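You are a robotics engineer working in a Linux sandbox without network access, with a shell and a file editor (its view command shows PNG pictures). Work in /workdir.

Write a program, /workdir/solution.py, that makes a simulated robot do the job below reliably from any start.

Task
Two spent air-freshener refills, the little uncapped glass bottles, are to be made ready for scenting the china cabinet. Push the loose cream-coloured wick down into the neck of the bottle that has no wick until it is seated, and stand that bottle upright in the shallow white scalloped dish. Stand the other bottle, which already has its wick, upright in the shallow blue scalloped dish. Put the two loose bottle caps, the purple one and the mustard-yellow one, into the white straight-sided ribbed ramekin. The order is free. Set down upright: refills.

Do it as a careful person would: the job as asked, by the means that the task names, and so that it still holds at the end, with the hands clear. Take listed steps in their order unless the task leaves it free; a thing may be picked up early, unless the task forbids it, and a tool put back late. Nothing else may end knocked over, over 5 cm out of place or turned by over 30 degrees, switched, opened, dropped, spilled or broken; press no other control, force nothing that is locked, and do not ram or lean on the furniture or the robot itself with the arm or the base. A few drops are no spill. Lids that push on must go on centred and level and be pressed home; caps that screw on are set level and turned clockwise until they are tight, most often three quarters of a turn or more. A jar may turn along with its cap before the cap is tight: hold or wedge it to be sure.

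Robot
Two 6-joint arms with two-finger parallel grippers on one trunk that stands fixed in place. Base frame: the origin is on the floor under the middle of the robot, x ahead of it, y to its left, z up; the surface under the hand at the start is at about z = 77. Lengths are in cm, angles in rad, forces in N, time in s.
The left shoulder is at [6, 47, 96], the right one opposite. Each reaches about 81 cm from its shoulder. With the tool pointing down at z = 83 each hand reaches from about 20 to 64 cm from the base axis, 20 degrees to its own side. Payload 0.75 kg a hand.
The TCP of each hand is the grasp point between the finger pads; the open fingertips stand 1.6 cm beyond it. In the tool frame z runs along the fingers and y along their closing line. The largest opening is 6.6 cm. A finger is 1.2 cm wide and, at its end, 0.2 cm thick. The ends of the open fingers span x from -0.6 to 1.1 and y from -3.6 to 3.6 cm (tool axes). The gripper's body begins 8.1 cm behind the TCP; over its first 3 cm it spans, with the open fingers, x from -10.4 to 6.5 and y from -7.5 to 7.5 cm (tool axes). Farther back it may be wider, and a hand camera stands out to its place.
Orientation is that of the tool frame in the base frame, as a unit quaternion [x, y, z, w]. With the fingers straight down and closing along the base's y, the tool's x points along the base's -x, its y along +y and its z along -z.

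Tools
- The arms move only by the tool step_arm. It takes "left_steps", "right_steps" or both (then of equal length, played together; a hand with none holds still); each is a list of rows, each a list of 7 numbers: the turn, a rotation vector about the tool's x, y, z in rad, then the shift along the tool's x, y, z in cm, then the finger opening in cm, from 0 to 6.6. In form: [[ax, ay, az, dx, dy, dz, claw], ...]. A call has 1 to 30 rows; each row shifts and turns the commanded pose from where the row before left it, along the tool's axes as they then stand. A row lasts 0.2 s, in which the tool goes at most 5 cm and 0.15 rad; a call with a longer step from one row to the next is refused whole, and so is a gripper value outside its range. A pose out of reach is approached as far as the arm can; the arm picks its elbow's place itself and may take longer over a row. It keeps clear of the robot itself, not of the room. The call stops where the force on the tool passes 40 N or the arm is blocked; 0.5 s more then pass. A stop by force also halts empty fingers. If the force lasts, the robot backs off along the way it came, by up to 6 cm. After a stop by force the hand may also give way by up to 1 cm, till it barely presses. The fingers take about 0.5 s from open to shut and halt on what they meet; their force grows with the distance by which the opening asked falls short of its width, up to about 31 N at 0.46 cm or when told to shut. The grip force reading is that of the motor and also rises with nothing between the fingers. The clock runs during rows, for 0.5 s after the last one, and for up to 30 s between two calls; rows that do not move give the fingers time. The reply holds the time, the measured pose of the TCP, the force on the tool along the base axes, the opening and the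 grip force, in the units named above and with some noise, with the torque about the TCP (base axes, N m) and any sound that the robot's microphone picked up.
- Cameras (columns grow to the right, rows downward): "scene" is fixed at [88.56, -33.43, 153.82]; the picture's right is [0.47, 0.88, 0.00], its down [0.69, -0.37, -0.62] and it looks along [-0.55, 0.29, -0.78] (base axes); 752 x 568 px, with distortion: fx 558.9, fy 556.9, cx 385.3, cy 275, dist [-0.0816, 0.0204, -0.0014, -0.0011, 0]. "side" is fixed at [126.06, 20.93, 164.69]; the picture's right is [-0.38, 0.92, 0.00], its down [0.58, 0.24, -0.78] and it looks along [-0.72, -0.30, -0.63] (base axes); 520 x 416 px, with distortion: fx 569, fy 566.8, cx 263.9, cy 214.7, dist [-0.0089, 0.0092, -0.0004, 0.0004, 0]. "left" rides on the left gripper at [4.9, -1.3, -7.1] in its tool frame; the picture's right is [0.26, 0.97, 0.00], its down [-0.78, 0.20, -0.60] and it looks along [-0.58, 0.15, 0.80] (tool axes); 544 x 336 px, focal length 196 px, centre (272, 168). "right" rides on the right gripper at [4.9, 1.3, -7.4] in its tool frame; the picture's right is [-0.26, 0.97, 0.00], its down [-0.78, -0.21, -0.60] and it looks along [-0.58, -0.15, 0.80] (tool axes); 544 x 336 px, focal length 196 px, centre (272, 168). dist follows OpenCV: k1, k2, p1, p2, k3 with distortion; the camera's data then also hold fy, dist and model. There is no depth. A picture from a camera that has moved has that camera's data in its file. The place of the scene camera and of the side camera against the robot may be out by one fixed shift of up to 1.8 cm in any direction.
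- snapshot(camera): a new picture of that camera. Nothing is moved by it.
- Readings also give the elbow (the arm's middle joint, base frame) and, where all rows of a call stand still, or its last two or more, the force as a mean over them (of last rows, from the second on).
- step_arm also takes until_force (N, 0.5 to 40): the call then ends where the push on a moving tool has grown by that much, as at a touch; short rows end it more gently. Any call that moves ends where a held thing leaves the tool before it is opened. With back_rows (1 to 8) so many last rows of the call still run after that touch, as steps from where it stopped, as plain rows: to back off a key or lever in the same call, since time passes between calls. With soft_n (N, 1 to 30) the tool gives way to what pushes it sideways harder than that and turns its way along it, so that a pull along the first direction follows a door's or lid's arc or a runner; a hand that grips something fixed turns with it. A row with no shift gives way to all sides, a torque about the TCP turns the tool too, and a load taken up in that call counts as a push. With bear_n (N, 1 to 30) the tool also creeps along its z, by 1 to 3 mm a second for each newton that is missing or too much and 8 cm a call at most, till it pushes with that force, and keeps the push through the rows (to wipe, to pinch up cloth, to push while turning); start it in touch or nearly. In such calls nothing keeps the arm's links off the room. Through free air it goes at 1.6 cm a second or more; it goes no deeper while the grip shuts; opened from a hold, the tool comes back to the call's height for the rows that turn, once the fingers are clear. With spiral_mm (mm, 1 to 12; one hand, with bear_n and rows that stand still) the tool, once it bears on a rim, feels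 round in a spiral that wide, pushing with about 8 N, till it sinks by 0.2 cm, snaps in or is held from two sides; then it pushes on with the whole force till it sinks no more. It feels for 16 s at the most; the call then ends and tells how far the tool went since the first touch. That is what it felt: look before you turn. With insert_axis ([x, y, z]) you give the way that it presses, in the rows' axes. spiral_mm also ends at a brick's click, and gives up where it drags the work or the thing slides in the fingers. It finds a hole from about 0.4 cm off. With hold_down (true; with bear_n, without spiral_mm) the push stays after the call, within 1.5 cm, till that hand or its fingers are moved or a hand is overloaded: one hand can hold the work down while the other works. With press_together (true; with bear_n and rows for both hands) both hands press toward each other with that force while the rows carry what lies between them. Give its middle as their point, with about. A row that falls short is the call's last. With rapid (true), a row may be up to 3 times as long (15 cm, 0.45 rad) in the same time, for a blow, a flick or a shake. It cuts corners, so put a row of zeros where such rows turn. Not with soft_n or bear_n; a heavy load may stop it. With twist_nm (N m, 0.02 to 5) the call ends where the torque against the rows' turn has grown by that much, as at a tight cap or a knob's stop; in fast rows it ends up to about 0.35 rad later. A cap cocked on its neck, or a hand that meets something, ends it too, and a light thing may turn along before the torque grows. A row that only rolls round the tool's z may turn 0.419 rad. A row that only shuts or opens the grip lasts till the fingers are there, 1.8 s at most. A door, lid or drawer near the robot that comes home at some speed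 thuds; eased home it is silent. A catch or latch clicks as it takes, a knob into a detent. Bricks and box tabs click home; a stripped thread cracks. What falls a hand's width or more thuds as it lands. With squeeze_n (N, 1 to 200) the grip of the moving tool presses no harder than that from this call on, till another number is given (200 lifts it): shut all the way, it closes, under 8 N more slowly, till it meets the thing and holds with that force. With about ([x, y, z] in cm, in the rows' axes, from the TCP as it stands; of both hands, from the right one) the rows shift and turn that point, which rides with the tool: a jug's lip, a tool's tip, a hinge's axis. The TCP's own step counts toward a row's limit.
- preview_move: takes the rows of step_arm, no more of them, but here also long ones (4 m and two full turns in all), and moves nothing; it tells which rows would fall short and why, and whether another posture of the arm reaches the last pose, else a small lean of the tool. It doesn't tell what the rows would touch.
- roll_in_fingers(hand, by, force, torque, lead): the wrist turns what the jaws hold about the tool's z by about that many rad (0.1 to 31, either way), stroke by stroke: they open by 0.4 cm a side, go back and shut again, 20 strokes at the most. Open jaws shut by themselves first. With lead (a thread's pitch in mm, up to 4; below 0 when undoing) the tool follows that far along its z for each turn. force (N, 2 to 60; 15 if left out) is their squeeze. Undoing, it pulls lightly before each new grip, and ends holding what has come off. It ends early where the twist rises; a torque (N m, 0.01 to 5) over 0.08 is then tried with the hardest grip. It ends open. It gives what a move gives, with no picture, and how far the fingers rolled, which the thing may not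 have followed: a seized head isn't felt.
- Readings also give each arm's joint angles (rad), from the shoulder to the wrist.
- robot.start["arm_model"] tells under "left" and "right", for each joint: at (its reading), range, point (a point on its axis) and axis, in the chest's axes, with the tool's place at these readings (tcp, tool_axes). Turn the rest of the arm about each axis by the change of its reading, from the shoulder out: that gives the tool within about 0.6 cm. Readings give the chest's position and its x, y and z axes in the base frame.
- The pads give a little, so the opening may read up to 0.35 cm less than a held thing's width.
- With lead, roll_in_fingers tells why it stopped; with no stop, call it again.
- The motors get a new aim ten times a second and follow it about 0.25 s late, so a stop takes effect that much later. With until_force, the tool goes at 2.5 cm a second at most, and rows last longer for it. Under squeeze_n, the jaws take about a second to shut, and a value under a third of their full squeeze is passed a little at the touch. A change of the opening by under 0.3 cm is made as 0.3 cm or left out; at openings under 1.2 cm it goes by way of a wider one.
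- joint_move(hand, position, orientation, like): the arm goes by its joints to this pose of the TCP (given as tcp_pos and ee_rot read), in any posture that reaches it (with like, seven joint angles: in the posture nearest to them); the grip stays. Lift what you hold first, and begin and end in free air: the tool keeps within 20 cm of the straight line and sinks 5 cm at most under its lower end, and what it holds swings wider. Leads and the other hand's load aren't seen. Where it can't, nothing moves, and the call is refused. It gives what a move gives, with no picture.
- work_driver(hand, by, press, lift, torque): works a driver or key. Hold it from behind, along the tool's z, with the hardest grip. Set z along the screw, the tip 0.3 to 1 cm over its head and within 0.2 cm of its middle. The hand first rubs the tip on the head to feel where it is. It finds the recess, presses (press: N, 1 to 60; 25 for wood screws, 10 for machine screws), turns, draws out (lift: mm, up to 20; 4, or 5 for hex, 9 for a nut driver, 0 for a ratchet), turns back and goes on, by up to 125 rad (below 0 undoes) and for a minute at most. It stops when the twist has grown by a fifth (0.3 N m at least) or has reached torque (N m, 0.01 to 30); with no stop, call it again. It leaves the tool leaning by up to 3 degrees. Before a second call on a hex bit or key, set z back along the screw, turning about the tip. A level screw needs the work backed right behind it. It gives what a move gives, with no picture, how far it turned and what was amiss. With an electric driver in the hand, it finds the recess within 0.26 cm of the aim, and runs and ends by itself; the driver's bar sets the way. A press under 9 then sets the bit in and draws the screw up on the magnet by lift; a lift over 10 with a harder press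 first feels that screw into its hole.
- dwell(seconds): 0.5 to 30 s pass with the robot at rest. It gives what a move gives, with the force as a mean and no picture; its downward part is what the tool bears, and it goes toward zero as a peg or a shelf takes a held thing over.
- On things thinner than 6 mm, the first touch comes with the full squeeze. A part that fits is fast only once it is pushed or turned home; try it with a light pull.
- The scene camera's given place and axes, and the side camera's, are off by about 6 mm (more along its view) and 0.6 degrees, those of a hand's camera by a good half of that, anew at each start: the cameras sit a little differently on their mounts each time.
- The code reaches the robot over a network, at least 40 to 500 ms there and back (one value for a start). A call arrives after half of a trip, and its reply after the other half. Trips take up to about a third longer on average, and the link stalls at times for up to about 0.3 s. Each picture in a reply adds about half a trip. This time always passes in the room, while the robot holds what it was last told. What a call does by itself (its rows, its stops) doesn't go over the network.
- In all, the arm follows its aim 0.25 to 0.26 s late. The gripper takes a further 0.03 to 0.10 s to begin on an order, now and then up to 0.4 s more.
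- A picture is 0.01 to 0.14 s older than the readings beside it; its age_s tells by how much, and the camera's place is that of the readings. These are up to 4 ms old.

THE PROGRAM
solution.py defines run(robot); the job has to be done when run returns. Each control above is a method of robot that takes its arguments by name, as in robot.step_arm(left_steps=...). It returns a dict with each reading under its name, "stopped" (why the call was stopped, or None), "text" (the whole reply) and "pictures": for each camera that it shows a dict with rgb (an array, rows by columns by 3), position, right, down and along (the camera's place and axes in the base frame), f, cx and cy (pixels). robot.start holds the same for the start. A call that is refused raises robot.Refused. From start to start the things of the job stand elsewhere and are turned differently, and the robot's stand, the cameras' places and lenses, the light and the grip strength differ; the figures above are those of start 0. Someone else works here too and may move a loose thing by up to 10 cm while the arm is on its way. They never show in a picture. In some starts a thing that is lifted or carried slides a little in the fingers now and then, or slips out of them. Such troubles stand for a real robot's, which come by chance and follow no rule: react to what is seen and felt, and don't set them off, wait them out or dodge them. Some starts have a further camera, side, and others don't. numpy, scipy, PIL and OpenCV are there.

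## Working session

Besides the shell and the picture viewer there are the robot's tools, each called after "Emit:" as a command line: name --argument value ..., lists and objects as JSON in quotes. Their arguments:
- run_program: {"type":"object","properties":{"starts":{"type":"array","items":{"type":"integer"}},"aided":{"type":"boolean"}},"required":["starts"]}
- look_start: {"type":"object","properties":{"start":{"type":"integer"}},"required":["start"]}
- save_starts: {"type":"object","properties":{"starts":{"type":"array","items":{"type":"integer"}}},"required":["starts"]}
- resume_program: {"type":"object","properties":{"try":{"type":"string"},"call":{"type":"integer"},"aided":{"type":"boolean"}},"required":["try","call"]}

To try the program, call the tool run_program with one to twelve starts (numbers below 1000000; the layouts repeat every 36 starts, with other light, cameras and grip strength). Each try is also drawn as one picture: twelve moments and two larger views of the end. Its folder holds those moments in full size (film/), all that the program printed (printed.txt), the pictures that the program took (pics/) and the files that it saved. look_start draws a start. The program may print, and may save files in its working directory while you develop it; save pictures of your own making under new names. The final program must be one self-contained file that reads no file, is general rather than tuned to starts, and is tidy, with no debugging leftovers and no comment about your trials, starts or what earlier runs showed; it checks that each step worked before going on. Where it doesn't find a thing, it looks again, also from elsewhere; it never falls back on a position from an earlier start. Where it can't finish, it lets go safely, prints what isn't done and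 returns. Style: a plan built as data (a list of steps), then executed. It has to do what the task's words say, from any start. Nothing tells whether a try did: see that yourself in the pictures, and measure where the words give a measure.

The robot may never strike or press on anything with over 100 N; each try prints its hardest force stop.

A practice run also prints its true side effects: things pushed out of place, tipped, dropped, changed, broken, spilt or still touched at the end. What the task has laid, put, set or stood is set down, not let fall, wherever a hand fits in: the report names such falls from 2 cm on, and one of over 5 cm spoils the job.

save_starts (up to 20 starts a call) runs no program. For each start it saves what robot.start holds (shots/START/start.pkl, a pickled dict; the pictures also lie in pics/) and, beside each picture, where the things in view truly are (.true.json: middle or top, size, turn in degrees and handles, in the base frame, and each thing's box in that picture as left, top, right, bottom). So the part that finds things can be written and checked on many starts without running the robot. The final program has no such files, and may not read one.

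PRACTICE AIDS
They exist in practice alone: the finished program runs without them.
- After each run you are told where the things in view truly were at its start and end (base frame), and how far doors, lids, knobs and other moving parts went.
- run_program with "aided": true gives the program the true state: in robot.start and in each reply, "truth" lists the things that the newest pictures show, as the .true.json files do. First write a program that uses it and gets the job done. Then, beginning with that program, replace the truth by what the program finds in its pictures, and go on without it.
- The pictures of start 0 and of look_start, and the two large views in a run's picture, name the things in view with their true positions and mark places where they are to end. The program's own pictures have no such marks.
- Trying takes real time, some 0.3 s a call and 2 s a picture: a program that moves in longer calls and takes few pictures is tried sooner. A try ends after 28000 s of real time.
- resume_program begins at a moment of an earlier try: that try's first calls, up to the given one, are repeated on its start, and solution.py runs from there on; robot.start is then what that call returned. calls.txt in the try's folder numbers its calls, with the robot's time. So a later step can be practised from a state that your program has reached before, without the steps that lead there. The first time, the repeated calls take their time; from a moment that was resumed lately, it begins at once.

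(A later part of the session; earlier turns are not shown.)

Emit:
run_program --starts '[394,395,396,397,398,399,400,401,402,403,404,405]'

```text
start 394: the program ran to its end; ended at 801 s after 496 calls; force stops 0; side effects: none; picture: runs/039_start394/film.png
truly, at the start (base frame, cm): vanilla refill bottle middle [37.8, -30.4, 80.0], turned 147.0 degrees; white scent dish middle [52.2, -15.3, 78.0], turned -98.0 degrees; lavender refill bottle middle [41.0, -14.0, 80.0], turned -180.0 degrees; blue scent dish middle [33.3, 2.1, 78.0], turned 80.0 degrees; lavender refill cap middle [29.4, -17.6, 79.0], turned 138.0 degrees; ramekin middle [47.6, 7.3, 79.3], turned -133.0 degrees; vanilla refill cap middle [61.0, -28.2, 79.0], turned 29.0 degrees; lavender wick middle [41.0, -14.0, 81.5], turned -180.0 degrees; vanilla wick middle [34.0, -20.0, 77.3], turned -180.0 degrees; polish lid middle [65.0, -4.0, 80.3], turned -90.0 degrees; polishing sponge middle [63.5, 10.0, 78.6]; silver polish tub middle [65.0, -4.0, 78.8], turned -90.0 degrees; warmer switch middle [51.5, -58.1, 79.3], turned to -12.0 degrees (shut -12.0, open 12.0); serving spoon middle [51.0, 37.0, 78.1], turned -92.0 degrees
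truly, at the end (base frame, cm): vanilla refill bottle middle [52.7, -15.4, 80.4], turned 153.0 degrees; white scent dish middle [52.4, -15.5, 78.0], turned -98.0 degrees; lavender refill bottle middle [33.7, 2.3, 80.4], turned -162.0 degrees; blue scent dish middle [33.3, 2.1, 78.0], turned 80.0 degrees; lavender refill cap middle [48.8, 8.5, 79.8], turned 83.0 degrees; ramekin middle [47.4, 7.1, 79.3], turned -132.0 degrees; vanilla refill cap middle [46.5, 6.2, 79.8], turned 20.0 degrees; warmer switch middle [51.5, -58.1, 79.3], turned to -12.0 degrees (shut -12.0, open 12.0); serving spoon middle [51.0, 37.0, 78.1], turned -92.0 degrees; candle warmer middle [58.2, -58.0, 78.7], turned 180.0 degrees
truly, parts that move: warmer switch turns from -12 (shut) to 12 (open) degrees: -12 at the start, -12 to -12 on the way, -12 at the end; lamp button slides from 0 (shut) to 4 (open) mm: -0 at the start, -0 to -0 on the way, -0 at the end
Done: put the purple cap into the ramekin.
Done: put the yellow cap into the ramekin.
Done: stand the bottle that had its wick in the blue dish.
Done: seat the loose wick in the bare bottle.
Done: stand the other bottle in the white dish.

start 395: the program ran to its end; ended at 809 s after 494 calls; force stops 0; side effects: none; picture: runs/039_start395/film.png
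truly, at the start (base frame, cm): vanilla refill bottle middle [49.5, -39.1, 80.0], turned 55.0 degrees; white scent dish middle [63.8, -24.7, 78.0], turned 119.0 degrees; lavender refill bottle middle [41.0, -14.0, 80.0], turned -180.0 degrees; blue scent dish middle [34.5, 7.0, 78.0], turned 33.0 degrees; lavender refill cap middle [25.4, -6.1, 79.0], turned 95.0 degrees; ramekin middle [49.7, 11.9, 79.3], turned 36.0 degrees; vanilla refill cap middle [52.1, -26.4, 79.0], turned 173.0 degrees; lavender wick middle [41.0, -14.0, 81.5], turned -180.0 degrees; vanilla wick middle [34.0, -20.0, 77.3], turned -180.0 degrees; polish lid middle [65.0, -4.0, 80.3], turned -90.0 degrees; silver polish tub middle [65.0, -4.0, 78.8], turned -90.0 degrees; polishing sponge middle [63.5, 10.0, 78.6]; warmer switch middle [51.5, -58.1, 79.3], turned to -12.0 degrees (shut -12.0, open 12.0)
truly, at the end (base frame, cm): vanilla refill bottle middle [63.9, -24.5, 80.4], turned 109.0 degrees; white scent dish middle [63.8, -24.7, 78.0], turned 119.0 degrees; lavender refill bottle middle [34.6, 7.1, 80.4], turned 165.0 degrees; blue scent dish middle [34.5, 7.0, 78.0], turned 33.0 degrees; lavender refill cap middle [51.6, 11.4, 79.8], turned 118.0 degrees; ramekin middle [49.9, 12.3, 79.3], turned 37.0 degrees; vanilla refill cap middle [49.1, 13.2, 79.8], turned -138.0 degrees; warmer switch middle [51.5, -58.1, 79.3], turned to -12.0 degrees (shut -12.0, open 12.0); serving spoon middle [51.0, 37.0, 78.1], turned -92.0 degrees; candle warmer middle [58.2, -58.0, 78.7], turned 180.0 degrees
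truly, parts that move: warmer switch turns from -12 (shut) to 12 (open) degrees: -12 at the start, -12 to -12 on the way, -12 at the end; lamp button slides from 0 (shut) to 4 (open) mm: -0 at the start, -0 to -0 on the way, -0 at the end
Done: put the purple cap into the ramekin.
Done: put the yellow cap into the ramekin.
Done: stand the bottle that had its wick in the blue dish.
Done: seat the loose wick in the bare bottle.
Done: stand the other bottle in the white dish.

start 396: the program ran to its end; ended at 727 s after 479 calls; force stops 0; side effects: none; picture: runs/039_start396/film.png
truly, at the start (base frame, cm): vanilla refill bottle middle [41.9, -33.4, 80.0], turned -127.0 degrees; white scent dish middle [54.2, -30.1, 78.0], turned -130.0 degrees; lavender refill bottle middle [41.0, -14.0, 80.0], turned -180.0 degrees; blue scent dish middle [28.7, 8.7, 78.0], turned 48.0 degrees; lavender refill cap middle [37.5, -8.9, 79.0], turned 85.0 degrees; ramekin middle [49.7, 14.0, 79.3], turned 26.0 degrees; vanilla refill cap middle [64.9, -29.5, 79.0], turned -120.0 degrees; lavender wick middle [41.0, -14.0, 81.5], turned -180.0 degrees; vanilla wick middle [34.0, -20.0, 77.3], turned -180.0 degrees; warmer switch middle [51.5, -58.1, 79.3], turned to -12.0 degrees (shut -12.0, open 12.0); candle warmer middle [58.2, -58.0, 78.7], turned 180.0 degrees; polish lid middle [65.0, -4.0, 80.3], turned -90.0 degrees
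truly, at the end (base frame, cm): vanilla refill bottle middle [54.7, -30.3, 80.4], turned -127.0 degrees; white scent dish middle [54.2, -30.1, 78.0], turned -130.0 degrees; lavender refill bottle middle [29.2, 9.1, 80.4], turned 171.0 degrees; blue scent dish middle [28.7, 8.7, 78.0], turned 48.0 degrees; lavender refill cap middle [51.0, 13.4, 79.8], turned 100.0 degrees; ramekin middle [49.1, 14.7, 79.3], turned 18.0 degrees; vanilla refill cap middle [48.4, 15.7, 79.8], turned -41.0 degrees; warmer switch middle [51.5, -58.1, 79.3], turned to -12.0 degrees (shut -12.0, open 12.0); serving spoon middle [51.0, 37.0, 78.1], turned -92.0 degrees; vanilla wick middle [54.7, -30.3, 81.9], turned -161.0 degrees; candle warmer middle [58.2, -58.0, 78.7], turned 180.0 degrees; lavender wick middle [29.2, 9.1, 81.9], turned 171.0 degrees
truly, parts that move: warmer switch turns from -12 (shut) to 12 (open) degrees: -12 at the start, -12 to -12 on the way, -12 at the end; lamp button slides from 0 (shut) to 4 (open) mm: -0 at the start, -0 to -0 on the way, -0 at the end
Done: put the purple cap into the ramekin.
Done: put the yellow cap into the ramekin.
Done: stand the bottle that had its wick in the blue dish.
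Done: seat the loose wick in the bare bottle.
Done: stand the other bottle in the white dish.

start 397: the program ran to its end; ended at 662 s after 450 calls; force stops 0; side effects: none; picture: runs/039_start397/film.png
truly, at the start (base frame, cm): vanilla refill bottle middle [55.1, -33.1, 80.0], turned -179.0 degrees; white scent dish middle [63.4, -20.2, 78.0], turned -74.0 degrees; lavender refill bottle middle [41.0, -14.0, 80.0], turned 180.0 degrees; blue scent dish middle [25.4, 0.9, 78.0], turned -109.0 degrees; lavender refill cap middle [26.6, -15.6, 79.0], turned -134.0 degrees; ramekin middle [52.9, 6.2, 79.3], turned -88.0 degrees; vanilla refill cap middle [45.2, -25.8, 79.0], turned 161.0 degrees; lavender wick middle [41.0, -14.0, 81.5], turned 180.0 degrees; vanilla wick middle [34.0, -20.0, 77.3], turned 180.0 degrees; polish lid middle [65.0, -4.0, 80.3], turned -90.0 degrees; silver polish tub middle [65.0, -4.0, 78.8], turned -90.0 degrees; polishing sponge middle [63.5, 10.0, 78.6]; warmer switch middle [51.5, -58.1, 79.3], turned to -12.0 degrees (shut -12.0, open 12.0)
truly, at the end (base frame, cm): vanilla refill bottle middle [63.7, -19.5, 80.4], turned -135.0 degrees; white scent dish middle [63.4, -20.2, 78.0], turned -74.0 degrees; lavender refill bottle middle [25.6, 1.2, 80.4], turned -155.0 degrees; blue scent dish middle [25.4, 0.9, 78.0], turned -109.0 degrees; lavender refill cap middle [54.8, 5.4, 79.8], turned -84.0 degrees; ramekin middle [52.6, 6.0, 79.3], turned -86.0 degrees; vanilla refill cap middle [51.6, 5.4, 79.8], turned 106.0 degrees; warmer switch middle [51.5, -58.1, 79.3], turned to -12.0 degrees (shut -12.0, open 12.0); serving spoon middle [51.0, 37.0, 78.1], turned -92.0 degrees; candle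 warmer middle [58.2, -58.0, 78.7], turned 180.0 degrees
truly, parts that move: warmer switch turns from -12 (shut) to 12 (open) degrees: -12 at the start, -12 to -12 on the way, -12 at the end; lamp button slides from 0 (shut) to 4 (open) mm: -0 at the start, -0 to -0 on the way, -0 at the end
Done: put the purple cap into the ramekin.
Done: put the yellow cap into the ramekin.
Done: stand the bottle that had its wick in the blue dish.
Done: seat the loose wick in the bare bottle.
Done: stand the other bottle in the white dish.

start 398: the program ran to its end; ended at 768 s after 482 calls; force stops 0; side effects: none; picture: runs/039_start398/film.png
truly, at the start (base frame, cm): vanilla refill bottle middle [42.0, -37.8, 80.0], turned 91.0 degrees; white scent dish middle [56.9, -11.4, 78.0], turned -92.0 degrees; lavender refill bottle middle [46.0, -14.0, 80.0], turned 180.0 degrees; blue scent dish middle [37.5, 0.2, 78.0], turned -173.0 degrees; lavender refill cap middle [46.5, -8.3, 79.0], turned 48.0 degrees; ramekin middle [57.1, 8.2, 79.3], turned 83.0 degrees; vanilla refill cap middle [66.8, -24.7, 79.0], turned -156.0 degrees; lavender wick middle [46.0, -14.0, 81.5], turned 180.0 degrees; vanilla wick middle [39.0, -20.0, 77.3], turned 180.0 degrees; warmer switch middle [56.5, -58.1, 79.3], turned to -12.0 degrees (shut -12.0, open 12.0); polishing sponge middle [68.5, 10.0, 78.6]; polish lid middle [70.0, -4.0, 80.3], turned -90.0 degrees; silver polish tub middle [70.0, -4.0, 78.8], turned -90.0 degrees; serving spoon middle [56.0, 37.0, 78.1], turned -92.0 degrees; candle warmer middle [63.2, -58.0, 78.7], turned 180.0 degrees
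truly, at the end (base frame, cm): vanilla refill bottle middle [57.0, -11.5, 80.4], turned 169.0 degrees; white scent dish middle [56.9, -11.4, 78.0], turned -92.0 degrees; lavender refill bottle middle [37.9, 0.4, 80.4], turned -161.0 degrees; blue scent dish middle [37.5, 0.2, 78.0], turned -173.0 degrees; lavender refill cap middle [57.8, 7.2, 79.8], turned 75.0 degrees; ramekin middle [56.3, 8.6, 79.3], turned 76.0 degrees; vanilla refill cap middle [55.5, 9.2, 79.8], turned -72.0 degrees; warmer switch middle [56.5, -58.1, 79.3], turned to -12.0 degrees (shut -12.0, open 12.0); serving spoon middle [56.0, 37.0, 78.1], turned -92.0 degrees; candle warmer middle [63.2, -58.0, 78.7], turned 180.0 degrees
truly, parts that move: warmer switch turns from -12 (shut) to 12 (open) degrees: -12 at the start, -12 to -12 on the way, -12 at the end; refill drawer slides from 0 (shut) to 280 (open) mm: 0 at the start, 0 to 0 on the way, 0 at the end; lamp button slides from 0 (shut) to 4 (open) mm: -0 at the start, -0 to -0 on the way, -0 at the end
Done: put the purple cap into the ramekin.
Done: put the yellow cap into the ramekin.
Done: stand the bottle that had its wick in the blue dish.
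Done: seat the loose wick in the bare bottle.
Done: stand the other bottle in the white dish.

start 399: the program ran to its end; ended at 654 s after 419 calls; force stops 0; side effects: none; picture: runs/039_start399/film.png
truly, at the start (base frame, cm): vanilla refill bottle middle [42.4, -33.9, 80.0], turned 52.0 degrees; white scent dish middle [62.8, -24.2, 78.0], turned -84.0 degrees; lavender refill bottle middle [41.0, -14.0, 80.0], turned -180.0 degrees; blue scent dish middle [27.2, 9.8, 78.0], turned -44.0 degrees; lavender refill cap middle [22.5, -11.2, 79.0], turned -172.0 degrees; ramekin middle [43.3, 10.1, 79.3], turned -155.0 degrees; vanilla refill cap middle [49.3, -14.1, 79.0], turned 60.0 degrees; lavender wick middle [41.0, -14.0, 81.5], turned -180.0 degrees; vanilla wick middle [34.0, -20.0, 77.3], turned -180.0 degrees; polishing sponge middle [63.5, 10.0, 78.6]; polish lid middle [65.0, -4.0, 80.3], turned -90.0 degrees; silver polish tub middle [65.0, -4.0, 78.8], turned -90.0 degrees; warmer switch middle [51.5, -58.1, 79.3], turned to -12.0 degrees (shut -12.0, open 12.0); serving spoon middle [51.0, 37.0, 78.1], turned -92.0 degrees; candle warmer middle [58.2, -58.0, 78.7], turned 180.0 degrees
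truly, at the end (base frame, cm): vanilla refill bottle middle [62.9, -24.0, 80.4], turned 3.0 degrees; white scent dish middle [62.8, -24.2, 78.0], turned -84.0 degrees; lavender refill bottle middle [27.2, 9.9, 80.4], turned 174.0 degrees; blue scent dish middle [27.3, 9.8, 78.0], turned -44.0 degrees; lavender refill cap middle [44.5, 8.2, 79.8], turned -120.0 degrees; ramekin middle [43.5, 10.3, 79.3], turned -158.0 degrees; vanilla refill cap middle [44.0, 12.7, 79.8], turned 62.0 degrees; warmer switch middle [51.5, -58.1, 79.3], turned to -12.0 degrees (shut -12.0, open 12.0); serving spoon middle [51.0, 37.0, 78.1], turned -92.0 degrees; candle warmer middle [58.2, -58.0, 78.7], turned 180.0 degrees; lavender wick middle [27.2, 9.9, 81.9], turned 174.0 degrees
truly, parts that move: warmer switch turns from -12 (shut) to 12 (open) degrees: -12 at the start, -12 to -12 on the way, -12 at the end; lamp button slides from 0 (shut) to 4 (open) mm: -0 at the start, -0 to -0 on the way, -0 at the end
Done: put the purple cap into the ramekin.
Done: put the yellow cap into the ramekin.
Done: stand the bottle that had its wick in the blue dish.
Done: seat the loose wick in the bare bottle.
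Done: stand the other bottle in the white dish.

start 400: the program ran to its end; ended at 748 s after 464 calls; force stops 0; side effects: none; picture: runs/039_start400/film.png
truly, at the start (base frame, cm): vanilla refill bottle middle [48.8, -20.0, 80.0], turned 96.0 degrees; white scent dish middle [60.5, -16.8, 78.0], turned 0.0 degrees; lavender refill bottle middle [46.0, -14.0, 80.0], turned 180.0 degrees; blue scent dish middle [38.8, 10.4, 78.0], turned -28.0 degrees; lavender refill cap middle [34.8, -15.5, 79.0], turned 131.0 degrees; ramekin middle [55.9, 7.4, 79.3], turned -109.0 degrees; vanilla refill cap middle [63.6, -38.3, 79.0], turned -92.0 degrees; lavender wick middle [46.0, -14.0, 81.5], turned 180.0 degrees; vanilla wick middle [39.0, -20.0, 77.3], turned 180.0 degrees; polish lid middle [70.0, -4.0, 80.3], turned -90.0 degrees; polishing sponge middle [68.5, 10.0, 78.6]; silver polish tub middle [70.0, -4.0, 78.8], turned -90.0 degrees; warmer switch middle [56.5, -58.1, 79.3], turned to -12.0 degrees (shut -12.0, open 12.0); serving spoon middle [56.0, 37.0, 78.1], turned -92.0 degrees
truly, at the end (base frame, cm): vanilla refill bottle middle [60.8, -16.8, 80.4], turned 128.0 degrees; white scent dish middle [60.5, -16.8, 78.0], turned 0.0 degrees; lavender refill bottle middle [39.2, 10.4, 80.4], turned -116.0 degrees; blue scent dish middle [38.8, 10.4, 78.0], turned -28.0 degrees; lavender refill cap middle [57.9, 7.0, 79.8], turned -126.0 degrees; ramekin middle [55.6, 7.2, 79.3], turned -113.0 degrees; vanilla refill cap middle [54.6, 7.9, 79.8], turned -39.0 degrees; warmer switch middle [56.5, -58.1, 79.3], turned to -12.0 degrees (shut -12.0, open 12.0); serving spoon middle [56.0, 37.0, 78.1], turned -92.0 degrees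; candle warmer middle [63.2, -58.0, 78.7], turned 180.0 degrees
truly, parts that move: warmer switch turns from -12 (shut) to 12 (open) degrees: -12 at the start, -12 to -12 on the way, -12 at the end; lamp button slides from 0 (shut) to 4 (open) mm: -0 at the start, -0 to -0 on the way, -0 at the end
Done: put the purple cap into the ramekin.
Done: put the yellow cap into the ramekin.
Done: stand the bottle that had its wick in the blue dish.
Done: seat the loose wick in the bare bottle.
Done: stand the other bottle in the white dish.

start 401: the program ran to its end; ended at 737 s after 439 calls; force stops 0; side effects: none; picture: runs/039_start401/film.png
truly, at the start (base frame, cm): vanilla refill bottle middle [31.6, -38.6, 80.0], turned 120.0 degrees; white scent dish middle [63.5, -18.0, 78.0], turned 29.0 degrees; lavender refill bottle middle [41.0, -14.0, 80.0], turned -180.0 degrees; blue scent dish middle [29.6, 12.4, 78.0], turned -118.0 degrees; lavender refill cap middle [22.8, -18.1, 79.0], turned 52.0 degrees; ramekin middle [40.6, -1.4, 79.3], turned -10.0 degrees; vanilla refill cap middle [49.3, -31.7, 79.0], turned 112.0 degrees; warmer switch middle [51.5, -58.1, 79.3], turned to -12.0 degrees (shut -12.0, open 12.0); serving spoon middle [51.0, 37.0, 78.1], turned -92.0 degrees; candle warmer middle [58.2, -58.0, 78.7], turned 180.0 degrees; vanilla wick middle [34.0, -20.0, 77.3], turned -180.0 degrees; lavender wick middle [41.0, -14.0, 81.5], turned -180.0 degrees; yellow polishing cloth middle [68.9, 37.0, 77.3], its own corners [[78.9, 49.2, 77.4], [57.7, 47.3, 77.4], [59.5, 26.0, 77.3], [80.6, 27.8, 77.4]], 100% lying open; white linen napkin middle [63.8, 69.9, 77.1], its own corners [[81.7, 86.9, 77.3], [49.0, 87.3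, 77.1], [47.3, 54.8, 77.1], [80.0, 54.3, 77.1]], 100% lying open; buffet lamp middle [74.6, -61.9, 113.0], turned 180.0 degrees
truly, at the end (base frame, cm): vanilla refill bottle middle [63.8, -17.8, 80.4], turned 94.0 degrees; white scent dish middle [63.5, -18.0, 78.0], turned 29.0 degrees; lavender refill bottle middle [29.8, 12.6, 80.4], turned 127.0 degrees; blue scent dish middle [29.6, 12.4, 78.0], turned -118.0 degrees; lavender refill cap middle [41.6, -0.3, 79.8], turned 105.0 degrees; ramekin middle [40.4, -1.6, 79.3], turned -10.0 degrees; vanilla refill cap middle [39.7, -2.4, 79.8], turned 145.0 degrees; warmer switch middle [51.5, -58.1, 79.3], turned to -12.0 degrees (shut -12.0, open 12.0); serving spoon middle [51.0, 37.0, 78.1], turned -92.0 degrees; candle warmer middle [58.2, -58.0, 78.7], turned 180.0 degrees; lavender wick middle [29.8, 12.6, 81.9], turned 127.0 degrees
truly, parts that move: warmer switch turns from -12 (shut) to 12 (open) degrees: -12 at the start, -12 to -12 on the way, -12 at the end; lamp button slides from 0 (shut) to 4 (open) mm: -0 at the start, -0 to -0 on the way, -0 at the end
Done: put the purple cap into the ramekin.
Done: put the yellow cap into the ramekin.
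Done: stand the bottle that had its wick in the blue dish.
Done: seat the loose wick in the bare bottle.
Done: stand the other bottle in the white dish.

start 402: the program ran to its end; ended at 681 s after 445 calls; force stops 0; side effects: none; picture: runs/039_start402/film.png
truly, at the start (base frame, cm): vanilla refill bottle middle [39.6, -32.5, 80.0], turned 61.0 degrees; white scent dish middle [70.7, -18.5, 78.0], turned -70.0 degrees; lavender refill bottle middle [46.0, -14.0, 80.0], turned 180.0 degrees; blue scent dish middle [37.7, 9.4, 78.0], turned 9.0 degrees; lavender refill cap middle [31.0, -20.1, 79.0], turned -42.0 degrees; ramekin middle [55.7, 3.1, 79.3], turned -129.0 degrees; vanilla refill cap middle [50.9, -27.8, 79.0], turned 7.0 degrees; lavender wick middle [46.0, -14.0, 81.5], turned 180.0 degrees; vanilla wick middle [39.0, -20.0, 77.3], turned 180.0 degrees; warmer switch middle [56.5, -58.1, 79.3], turned to -12.0 degrees (shut -12.0, open 12.0); candle warmer middle [63.2, -58.0, 78.7], turned 180.0 degrees
truly, at the end (base frame, cm): vanilla refill bottle middle [71.1, -18.4, 80.4], turned 106.0 degrees; white scent dish middle [70.7, -18.6, 78.0], turned -70.0 degrees; lavender refill bottle middle [38.3, 9.4, 80.4], turned 121.0 degrees; blue scent dish middle [37.7, 9.4, 78.0], turned 8.0 degrees; lavender refill cap middle [56.8, 3.8, 79.8], turned -84.0 degrees; ramekin middle [55.5, 2.6, 79.3], turned -128.0 degrees; vanilla refill cap middle [54.7, 1.9, 79.8], turned -14.0 degrees; warmer switch middle [56.5, -58.1, 79.3], turned to -12.0 degrees (shut -12.0, open 12.0); serving spoon middle [56.0, 37.0, 78.1], turned -92.0 degrees; candle warmer middle [63.2, -58.0, 78.7], turned 180.0 degrees
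truly, parts that move: warmer switch turns from -12 (shut) to 12 (open) degrees: -12 at the start, -12 to -12 on the way, -12 at the end; lamp button slides from 0 (shut) to 4 (open) mm: -0 at the start, -0 to -0 on the way, -0 at the end
Done: put the purple cap into the ramekin.
Done: put the yellow cap into the ramekin.
Done: stand the bottle that had its wick in the blue dish.
Done: seat the loose wick in the bare bottle.
Done: stand the other bottle in the white dish.

start 403: the program ran to its end; ended at 938 s after 554 calls; force stops 0; side effects: none; picture: runs/039_start403/film.png
truly, at the start (base frame, cm): vanilla refill bottle middle [40.5, -23.4, 80.0], turned 47.0 degrees; white scent dish middle [62.7, -19.4, 78.0], turned -105.0 degrees; lavender refill bottle middle [41.0, -14.0, 80.0], turned 180.0 degrees; blue scent dish middle [47.5, -1.7, 78.0], turned -13.0 degrees; lavender refill cap middle [27.8, -14.7, 79.0], turned -102.0 degrees; ramekin middle [51.9, 10.9, 79.3], turned 88.0 degrees; vanilla refill cap middle [40.8, -31.0, 79.0], turned -16.0 degrees; lavender wick middle [41.0, -14.0, 81.5], turned 180.0 degrees; warmer switch middle [51.5, -58.1, 79.3], turned to -12.0 degrees (shut -12.0, open 12.0); vanilla wick middle [34.0, -20.0, 77.3], turned 180.0 degrees; candle warmer middle [58.2, -58.0, 78.7], turned 180.0 degrees; buffet lamp middle [74.6, -61.9, 113.0], turned 180.0 degrees; polishing sponge middle [63.5, 10.0, 78.6]
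truly, at the end (base frame, cm): vanilla refill bottle middle [63.1, -19.3, 80.4], turned -11.0 degrees; white scent dish middle [62.7, -19.4, 78.0], turned -105.0 degrees; lavender refill bottle middle [47.9, -1.7, 80.4], turned -133.0 degrees; blue scent dish middle [47.5, -1.7, 78.0], turned -13.0 degrees; lavender refill cap middle [52.0, 9.7, 79.8], turned -42.0 degrees; ramekin middle [51.1, 11.0, 79.3], turned 90.0 degrees; vanilla refill cap middle [49.8, 11.8, 79.8], turned 39.0 degrees; warmer switch middle [51.5, -58.1, 79.3], turned to -12.0 degrees (shut -12.0, open 12.0); serving spoon middle [51.0, 37.0, 78.1], turned -92.0 degrees; candle warmer middle [58.2, -58.0, 78.7], turned 180.0 degrees
truly, parts that move: warmer switch turns from -12 (shut) to 12 (open) degrees: -12 at the start, -12 to -12 on the way, -12 at the end; lamp button slides from 0 (shut) to 4 (open) mm: -0 at the start, -0 to -0 on the way, -0 at the end
Done: put the purple cap into the ramekin.
Done: put the yellow cap into the ramekin.
Done: stand the bottle that had its wick in the blue dish.
Done: seat the loose wick in the bare bottle.
Done: stand the other bottle in the white dish.

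start 404: the program ran to its end; ended at 759 s after 458 calls; force stops 0; side effects: none; picture: runs/039_start404/film.png
truly, at the start (base frame, cm): vanilla refill bottle middle [55.2, -17.1, 80.0], turned 47.0 degrees; white scent dish middle [69.0, -22.5, 78.0], turned 42.0 degrees; lavender refill bottle middle [46.0, -14.0, 80.0], turned -180.0 degrees; blue scent dish middle [34.2, 11.2, 78.0], turned -157.0 degrees; lavender refill cap middle [33.4, -23.4, 79.0], turned 41.0 degrees; ramekin middle [55.9, -4.1, 79.3], turned -38.0 degrees; vanilla refill cap middle [61.9, -36.0, 79.0], turned -95.0 degrees; lavender wick middle [46.0, -14.0, 81.5], turned -180.0 degrees; vanilla wick middle [39.0, -20.0, 77.3], turned -180.0 degrees; polish lid middle [70.0, -4.0, 80.3], turned -90.0 degrees; polishing sponge middle [68.5, 10.0, 78.6]; warmer switch middle [56.5, -58.1, 79.3], turned to -12.0 degrees (shut -12.0, open 12.0); silver polish tub middle [70.0, -4.0, 78.8], turned -90.0 degrees; serving spoon middle [56.0, 37.0, 78.1], turned -92.0 degrees; candle warmer middle [63.2, -58.0, 78.7], turned 180.0 degrees
truly, at the end (base frame, cm): vanilla refill bottle middle [68.9, -22.9, 80.4], turned -6.0 degrees; white scent dish middle [69.0, -22.5, 78.0], turned 42.0 degrees; lavender refill bottle middle [34.4, 10.9, 80.4], turned -130.0 degrees; blue scent dish middle [34.2, 11.2, 78.0], turned -157.0 degrees; lavender refill cap middle [57.3, -3.2, 79.8], turned 104.0 degrees; ramekin middle [55.8, -4.3, 79.3], turned -37.0 degrees; vanilla refill cap middle [55.5, -5.1, 79.8], turned 3.0 degrees; warmer switch middle [56.5, -58.1, 79.3], turned to -12.0 degrees (shut -12.0, open 12.0); serving spoon middle [56.0, 37.0, 78.1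], turned -92.0 degrees; candle warmer middle [63.2, -58.0, 78.7], turned 180.0 degrees; lavender wick middle [34.4, 10.9, 81.9], turned -130.0 degrees
truly, parts that move: warmer switch turns from -12 (shut) to 12 (open) degrees: -12 at the start, -12 to -12 on the way, -12 at the end; lamp button slides from 0 (shut) to 4 (open) mm: -0 at the start, -0 to -0 on the way, -0 at the end
Done: put the purple cap into the ramekin.
Done: put the yellow cap into the ramekin.
Done: stand the bottle that had its wick in the blue dish.
Done: seat the loose wick in the bare bottle.
Done: stand the other bottle in the white dish.

start 405: the program ran to its end; ended at 664 s after 390 calls; force stops 0; side effects: none; picture: runs/039_start405/film.png
truly, at the start (base frame, cm): vanilla refill bottle middle [46.4, -29.3, 80.0], turned 156.0 degrees; white scent dish middle [71.2, -18.7, 78.0], turned -18.0 degrees; lavender refill bottle middle [46.0, -14.0, 80.0], turned 180.0 degrees; blue scent dish middle [41.2, 11.9, 78.0], turned -144.0 degrees; lavender refill cap middle [30.8, -5.6, 79.0], turned 152.0 degrees; ramekin middle [58.0, 0.5, 79.3], turned -174.0 degrees; vanilla refill cap middle [59.9, -37.8, 79.0], turned 172.0 degrees; lavender wick middle [46.0, -14.0, 81.5], turned 180.0 degrees; vanilla wick middle [39.0, -20.0, 77.3], turned 180.0 degrees
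truly, at the end (base frame, cm): vanilla refill bottle middle [71.8, -18.3, 80.4], turned 131.0 degrees; white scent dish middle [71.2, -18.7, 78.0], turned -18.0 degrees; lavender refill bottle middle [40.9, 12.3, 80.4], turned 166.0 degrees; blue scent dish middle [41.0, 12.0, 78.0], turned -144.0 degrees; lavender refill cap middle [60.0, 1.6, 79.8], turned 178.0 degrees; ramekin middle [58.2, 0.4, 79.3], turned -174.0 degrees; vanilla refill cap middle [57.4, -0.7, 79.8], turned -112.0 degrees; warmer switch middle [56.5, -58.1, 79.3], turned to -12.0 degrees (shut -12.0, open 12.0); serving spoon middle [56.0, 37.0, 78.1], turned -92.0 degrees; lavender wick middle [40.9, 12.3, 81.9], turned 166.0 degrees
truly, parts that move: warmer switch turns from -12 (shut) to 12 (open) degrees: -12 at the start, -12 to -12 on the way, -12 at the end; lamp button slides from 0 (shut) to 4 (open) mm: -0 at the start, -0 to -0 on the way, -0 at the end
Done: put the purple cap into the ramekin.
Done: put the yellow cap into the ramekin.
Done: stand the bottle that had its wick in the blue dish.
Done: seat the loose wick in the bare bottle.
Done: stand the other bottle in the white dish.
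```

```bash
cd /workdir/dev; cmp /workdir/solution.py /workdir/dev/final_b.py && echo same; cat t57.py; ls /workdir | head -50
```

```text
same
"""end of tries: oblique crops of both bottles from the last tour; the two ticks mark a seated wick's top and 1 cm above it"""
import sys,glob,json,numpy as np,cv2
from sol import *
rows=[]
for run in sys.argv[1:]:
    fs=sorted(glob.glob(f'/workdir/runs/{run}/pics/*_right.png'),key=lambda f:int(f.split('/')[-1].split('_')[0]))[-14:]
    V=[View(dict(json.load(open(f[:-3]+'json')),rgb=cv2.imread(f)[...,::-1]),None,(0*Z,np.eye(3))) for f in fs]
    row=[]
    for v in V: v.balance(np.ones(3))
    for dish in('white dish','blue dish'):
        c=np.array(json.load(open('/tmp/ends.json'))[run][dish]+[77.4]); best=[]
        for v in V:
            s=unit(c+6*Z-v.position); u,w=v.project(c+5*Z)
            if 0.3<-s[2]<0.85 and 40<u<504 and 25<w<311:
                f=search([v],'bottle',c,4,77.4,most=1)
                if f: best.append((f[0].score-0.01*np.linalg.norm(c-v.position)+0.5*s[2],v,f[0]))
        for _,v,b in sorted(best,key=lambda x:-x[0])[:2]:
            side=unit(np.cross(Z,b.foot-v.position)); a,h=np.meshgrid(np.linspace(3,-3,96),np.linspace(11,0,176))
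            im=v.sample(b.foot+side*a[...,None]+Z*h[...,None],v.rgb)[0]; im=(255*np.sqrt(np.clip(im,0,255)/255)).astype(np.uint8)[...,::-1].copy()
            for hh in(8.5,9.5): y=int((11-hh-0.35*abs(np.tan(np.arcsin(unit(b.top-v.position)[2]))))*16); cv2.line(im,(20,y),(34,y),(0,255,0) if hh<9 else (0,0,255),1)
            cv2.putText(im,run[9:]+dish[0],(2,11),0,0.4,(0,255,255),1); row.append(im)
        row+=[np.zeros((176,96,3),np.uint8)]*(-len(row)%2 if best else 2)
    rows.append(np.hstack(row))
rows+=[rows[0]*0]*(-len(rows)%3)
cv2.imwrite('/workdir/view/c.png',np.vstack([np.hstack(rows[i:i+3]) for i in range(0,len(rows),3)]))
__pycache__
dev
pics
runs
shots
solution.py
start0
view
```

```bash
cd /workdir/dev; python - <<'E'
import json
d={394:(52.7,-15.4,33.7,2.3),395:(63.9,-24.5,34.6,7.1),396:(54.7,-30.3,29.2,9.1),397:(63.7,-19.5,25.6,1.2),398:(57,-11.5,37.9,0.4),399:(62.9,-24,27.2,9.9),400:(60.8,-16.8,39.2,10.4),401:(63.8,-17.8,29.8,12.6),402:(71.1,-18.4,38.3,9.4),403:(63.1,-19.3,47.9,-1.7),404:(68.9,-22.9,34.4,10.9),405:(71.8,-18.3,40.9,12.3)}
json.dump({f'039_start{k}':{'white dish':list(v[:2]),'blue dish':list(v[2:])} for k,v in d.items()},open('/tmp/ends.json','w'))
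E
ls /workdir/runs | tail -14; python t57.py $(for n in $(seq 394 405); do echo 039_start$n; done)
```

```text
038_start388
038_start389
039_start394
039_start395
039_start396
039_start397
039_start398
039_start399
039_start400
039_start401
039_start402
039_start403
039_start404
039_start405
```

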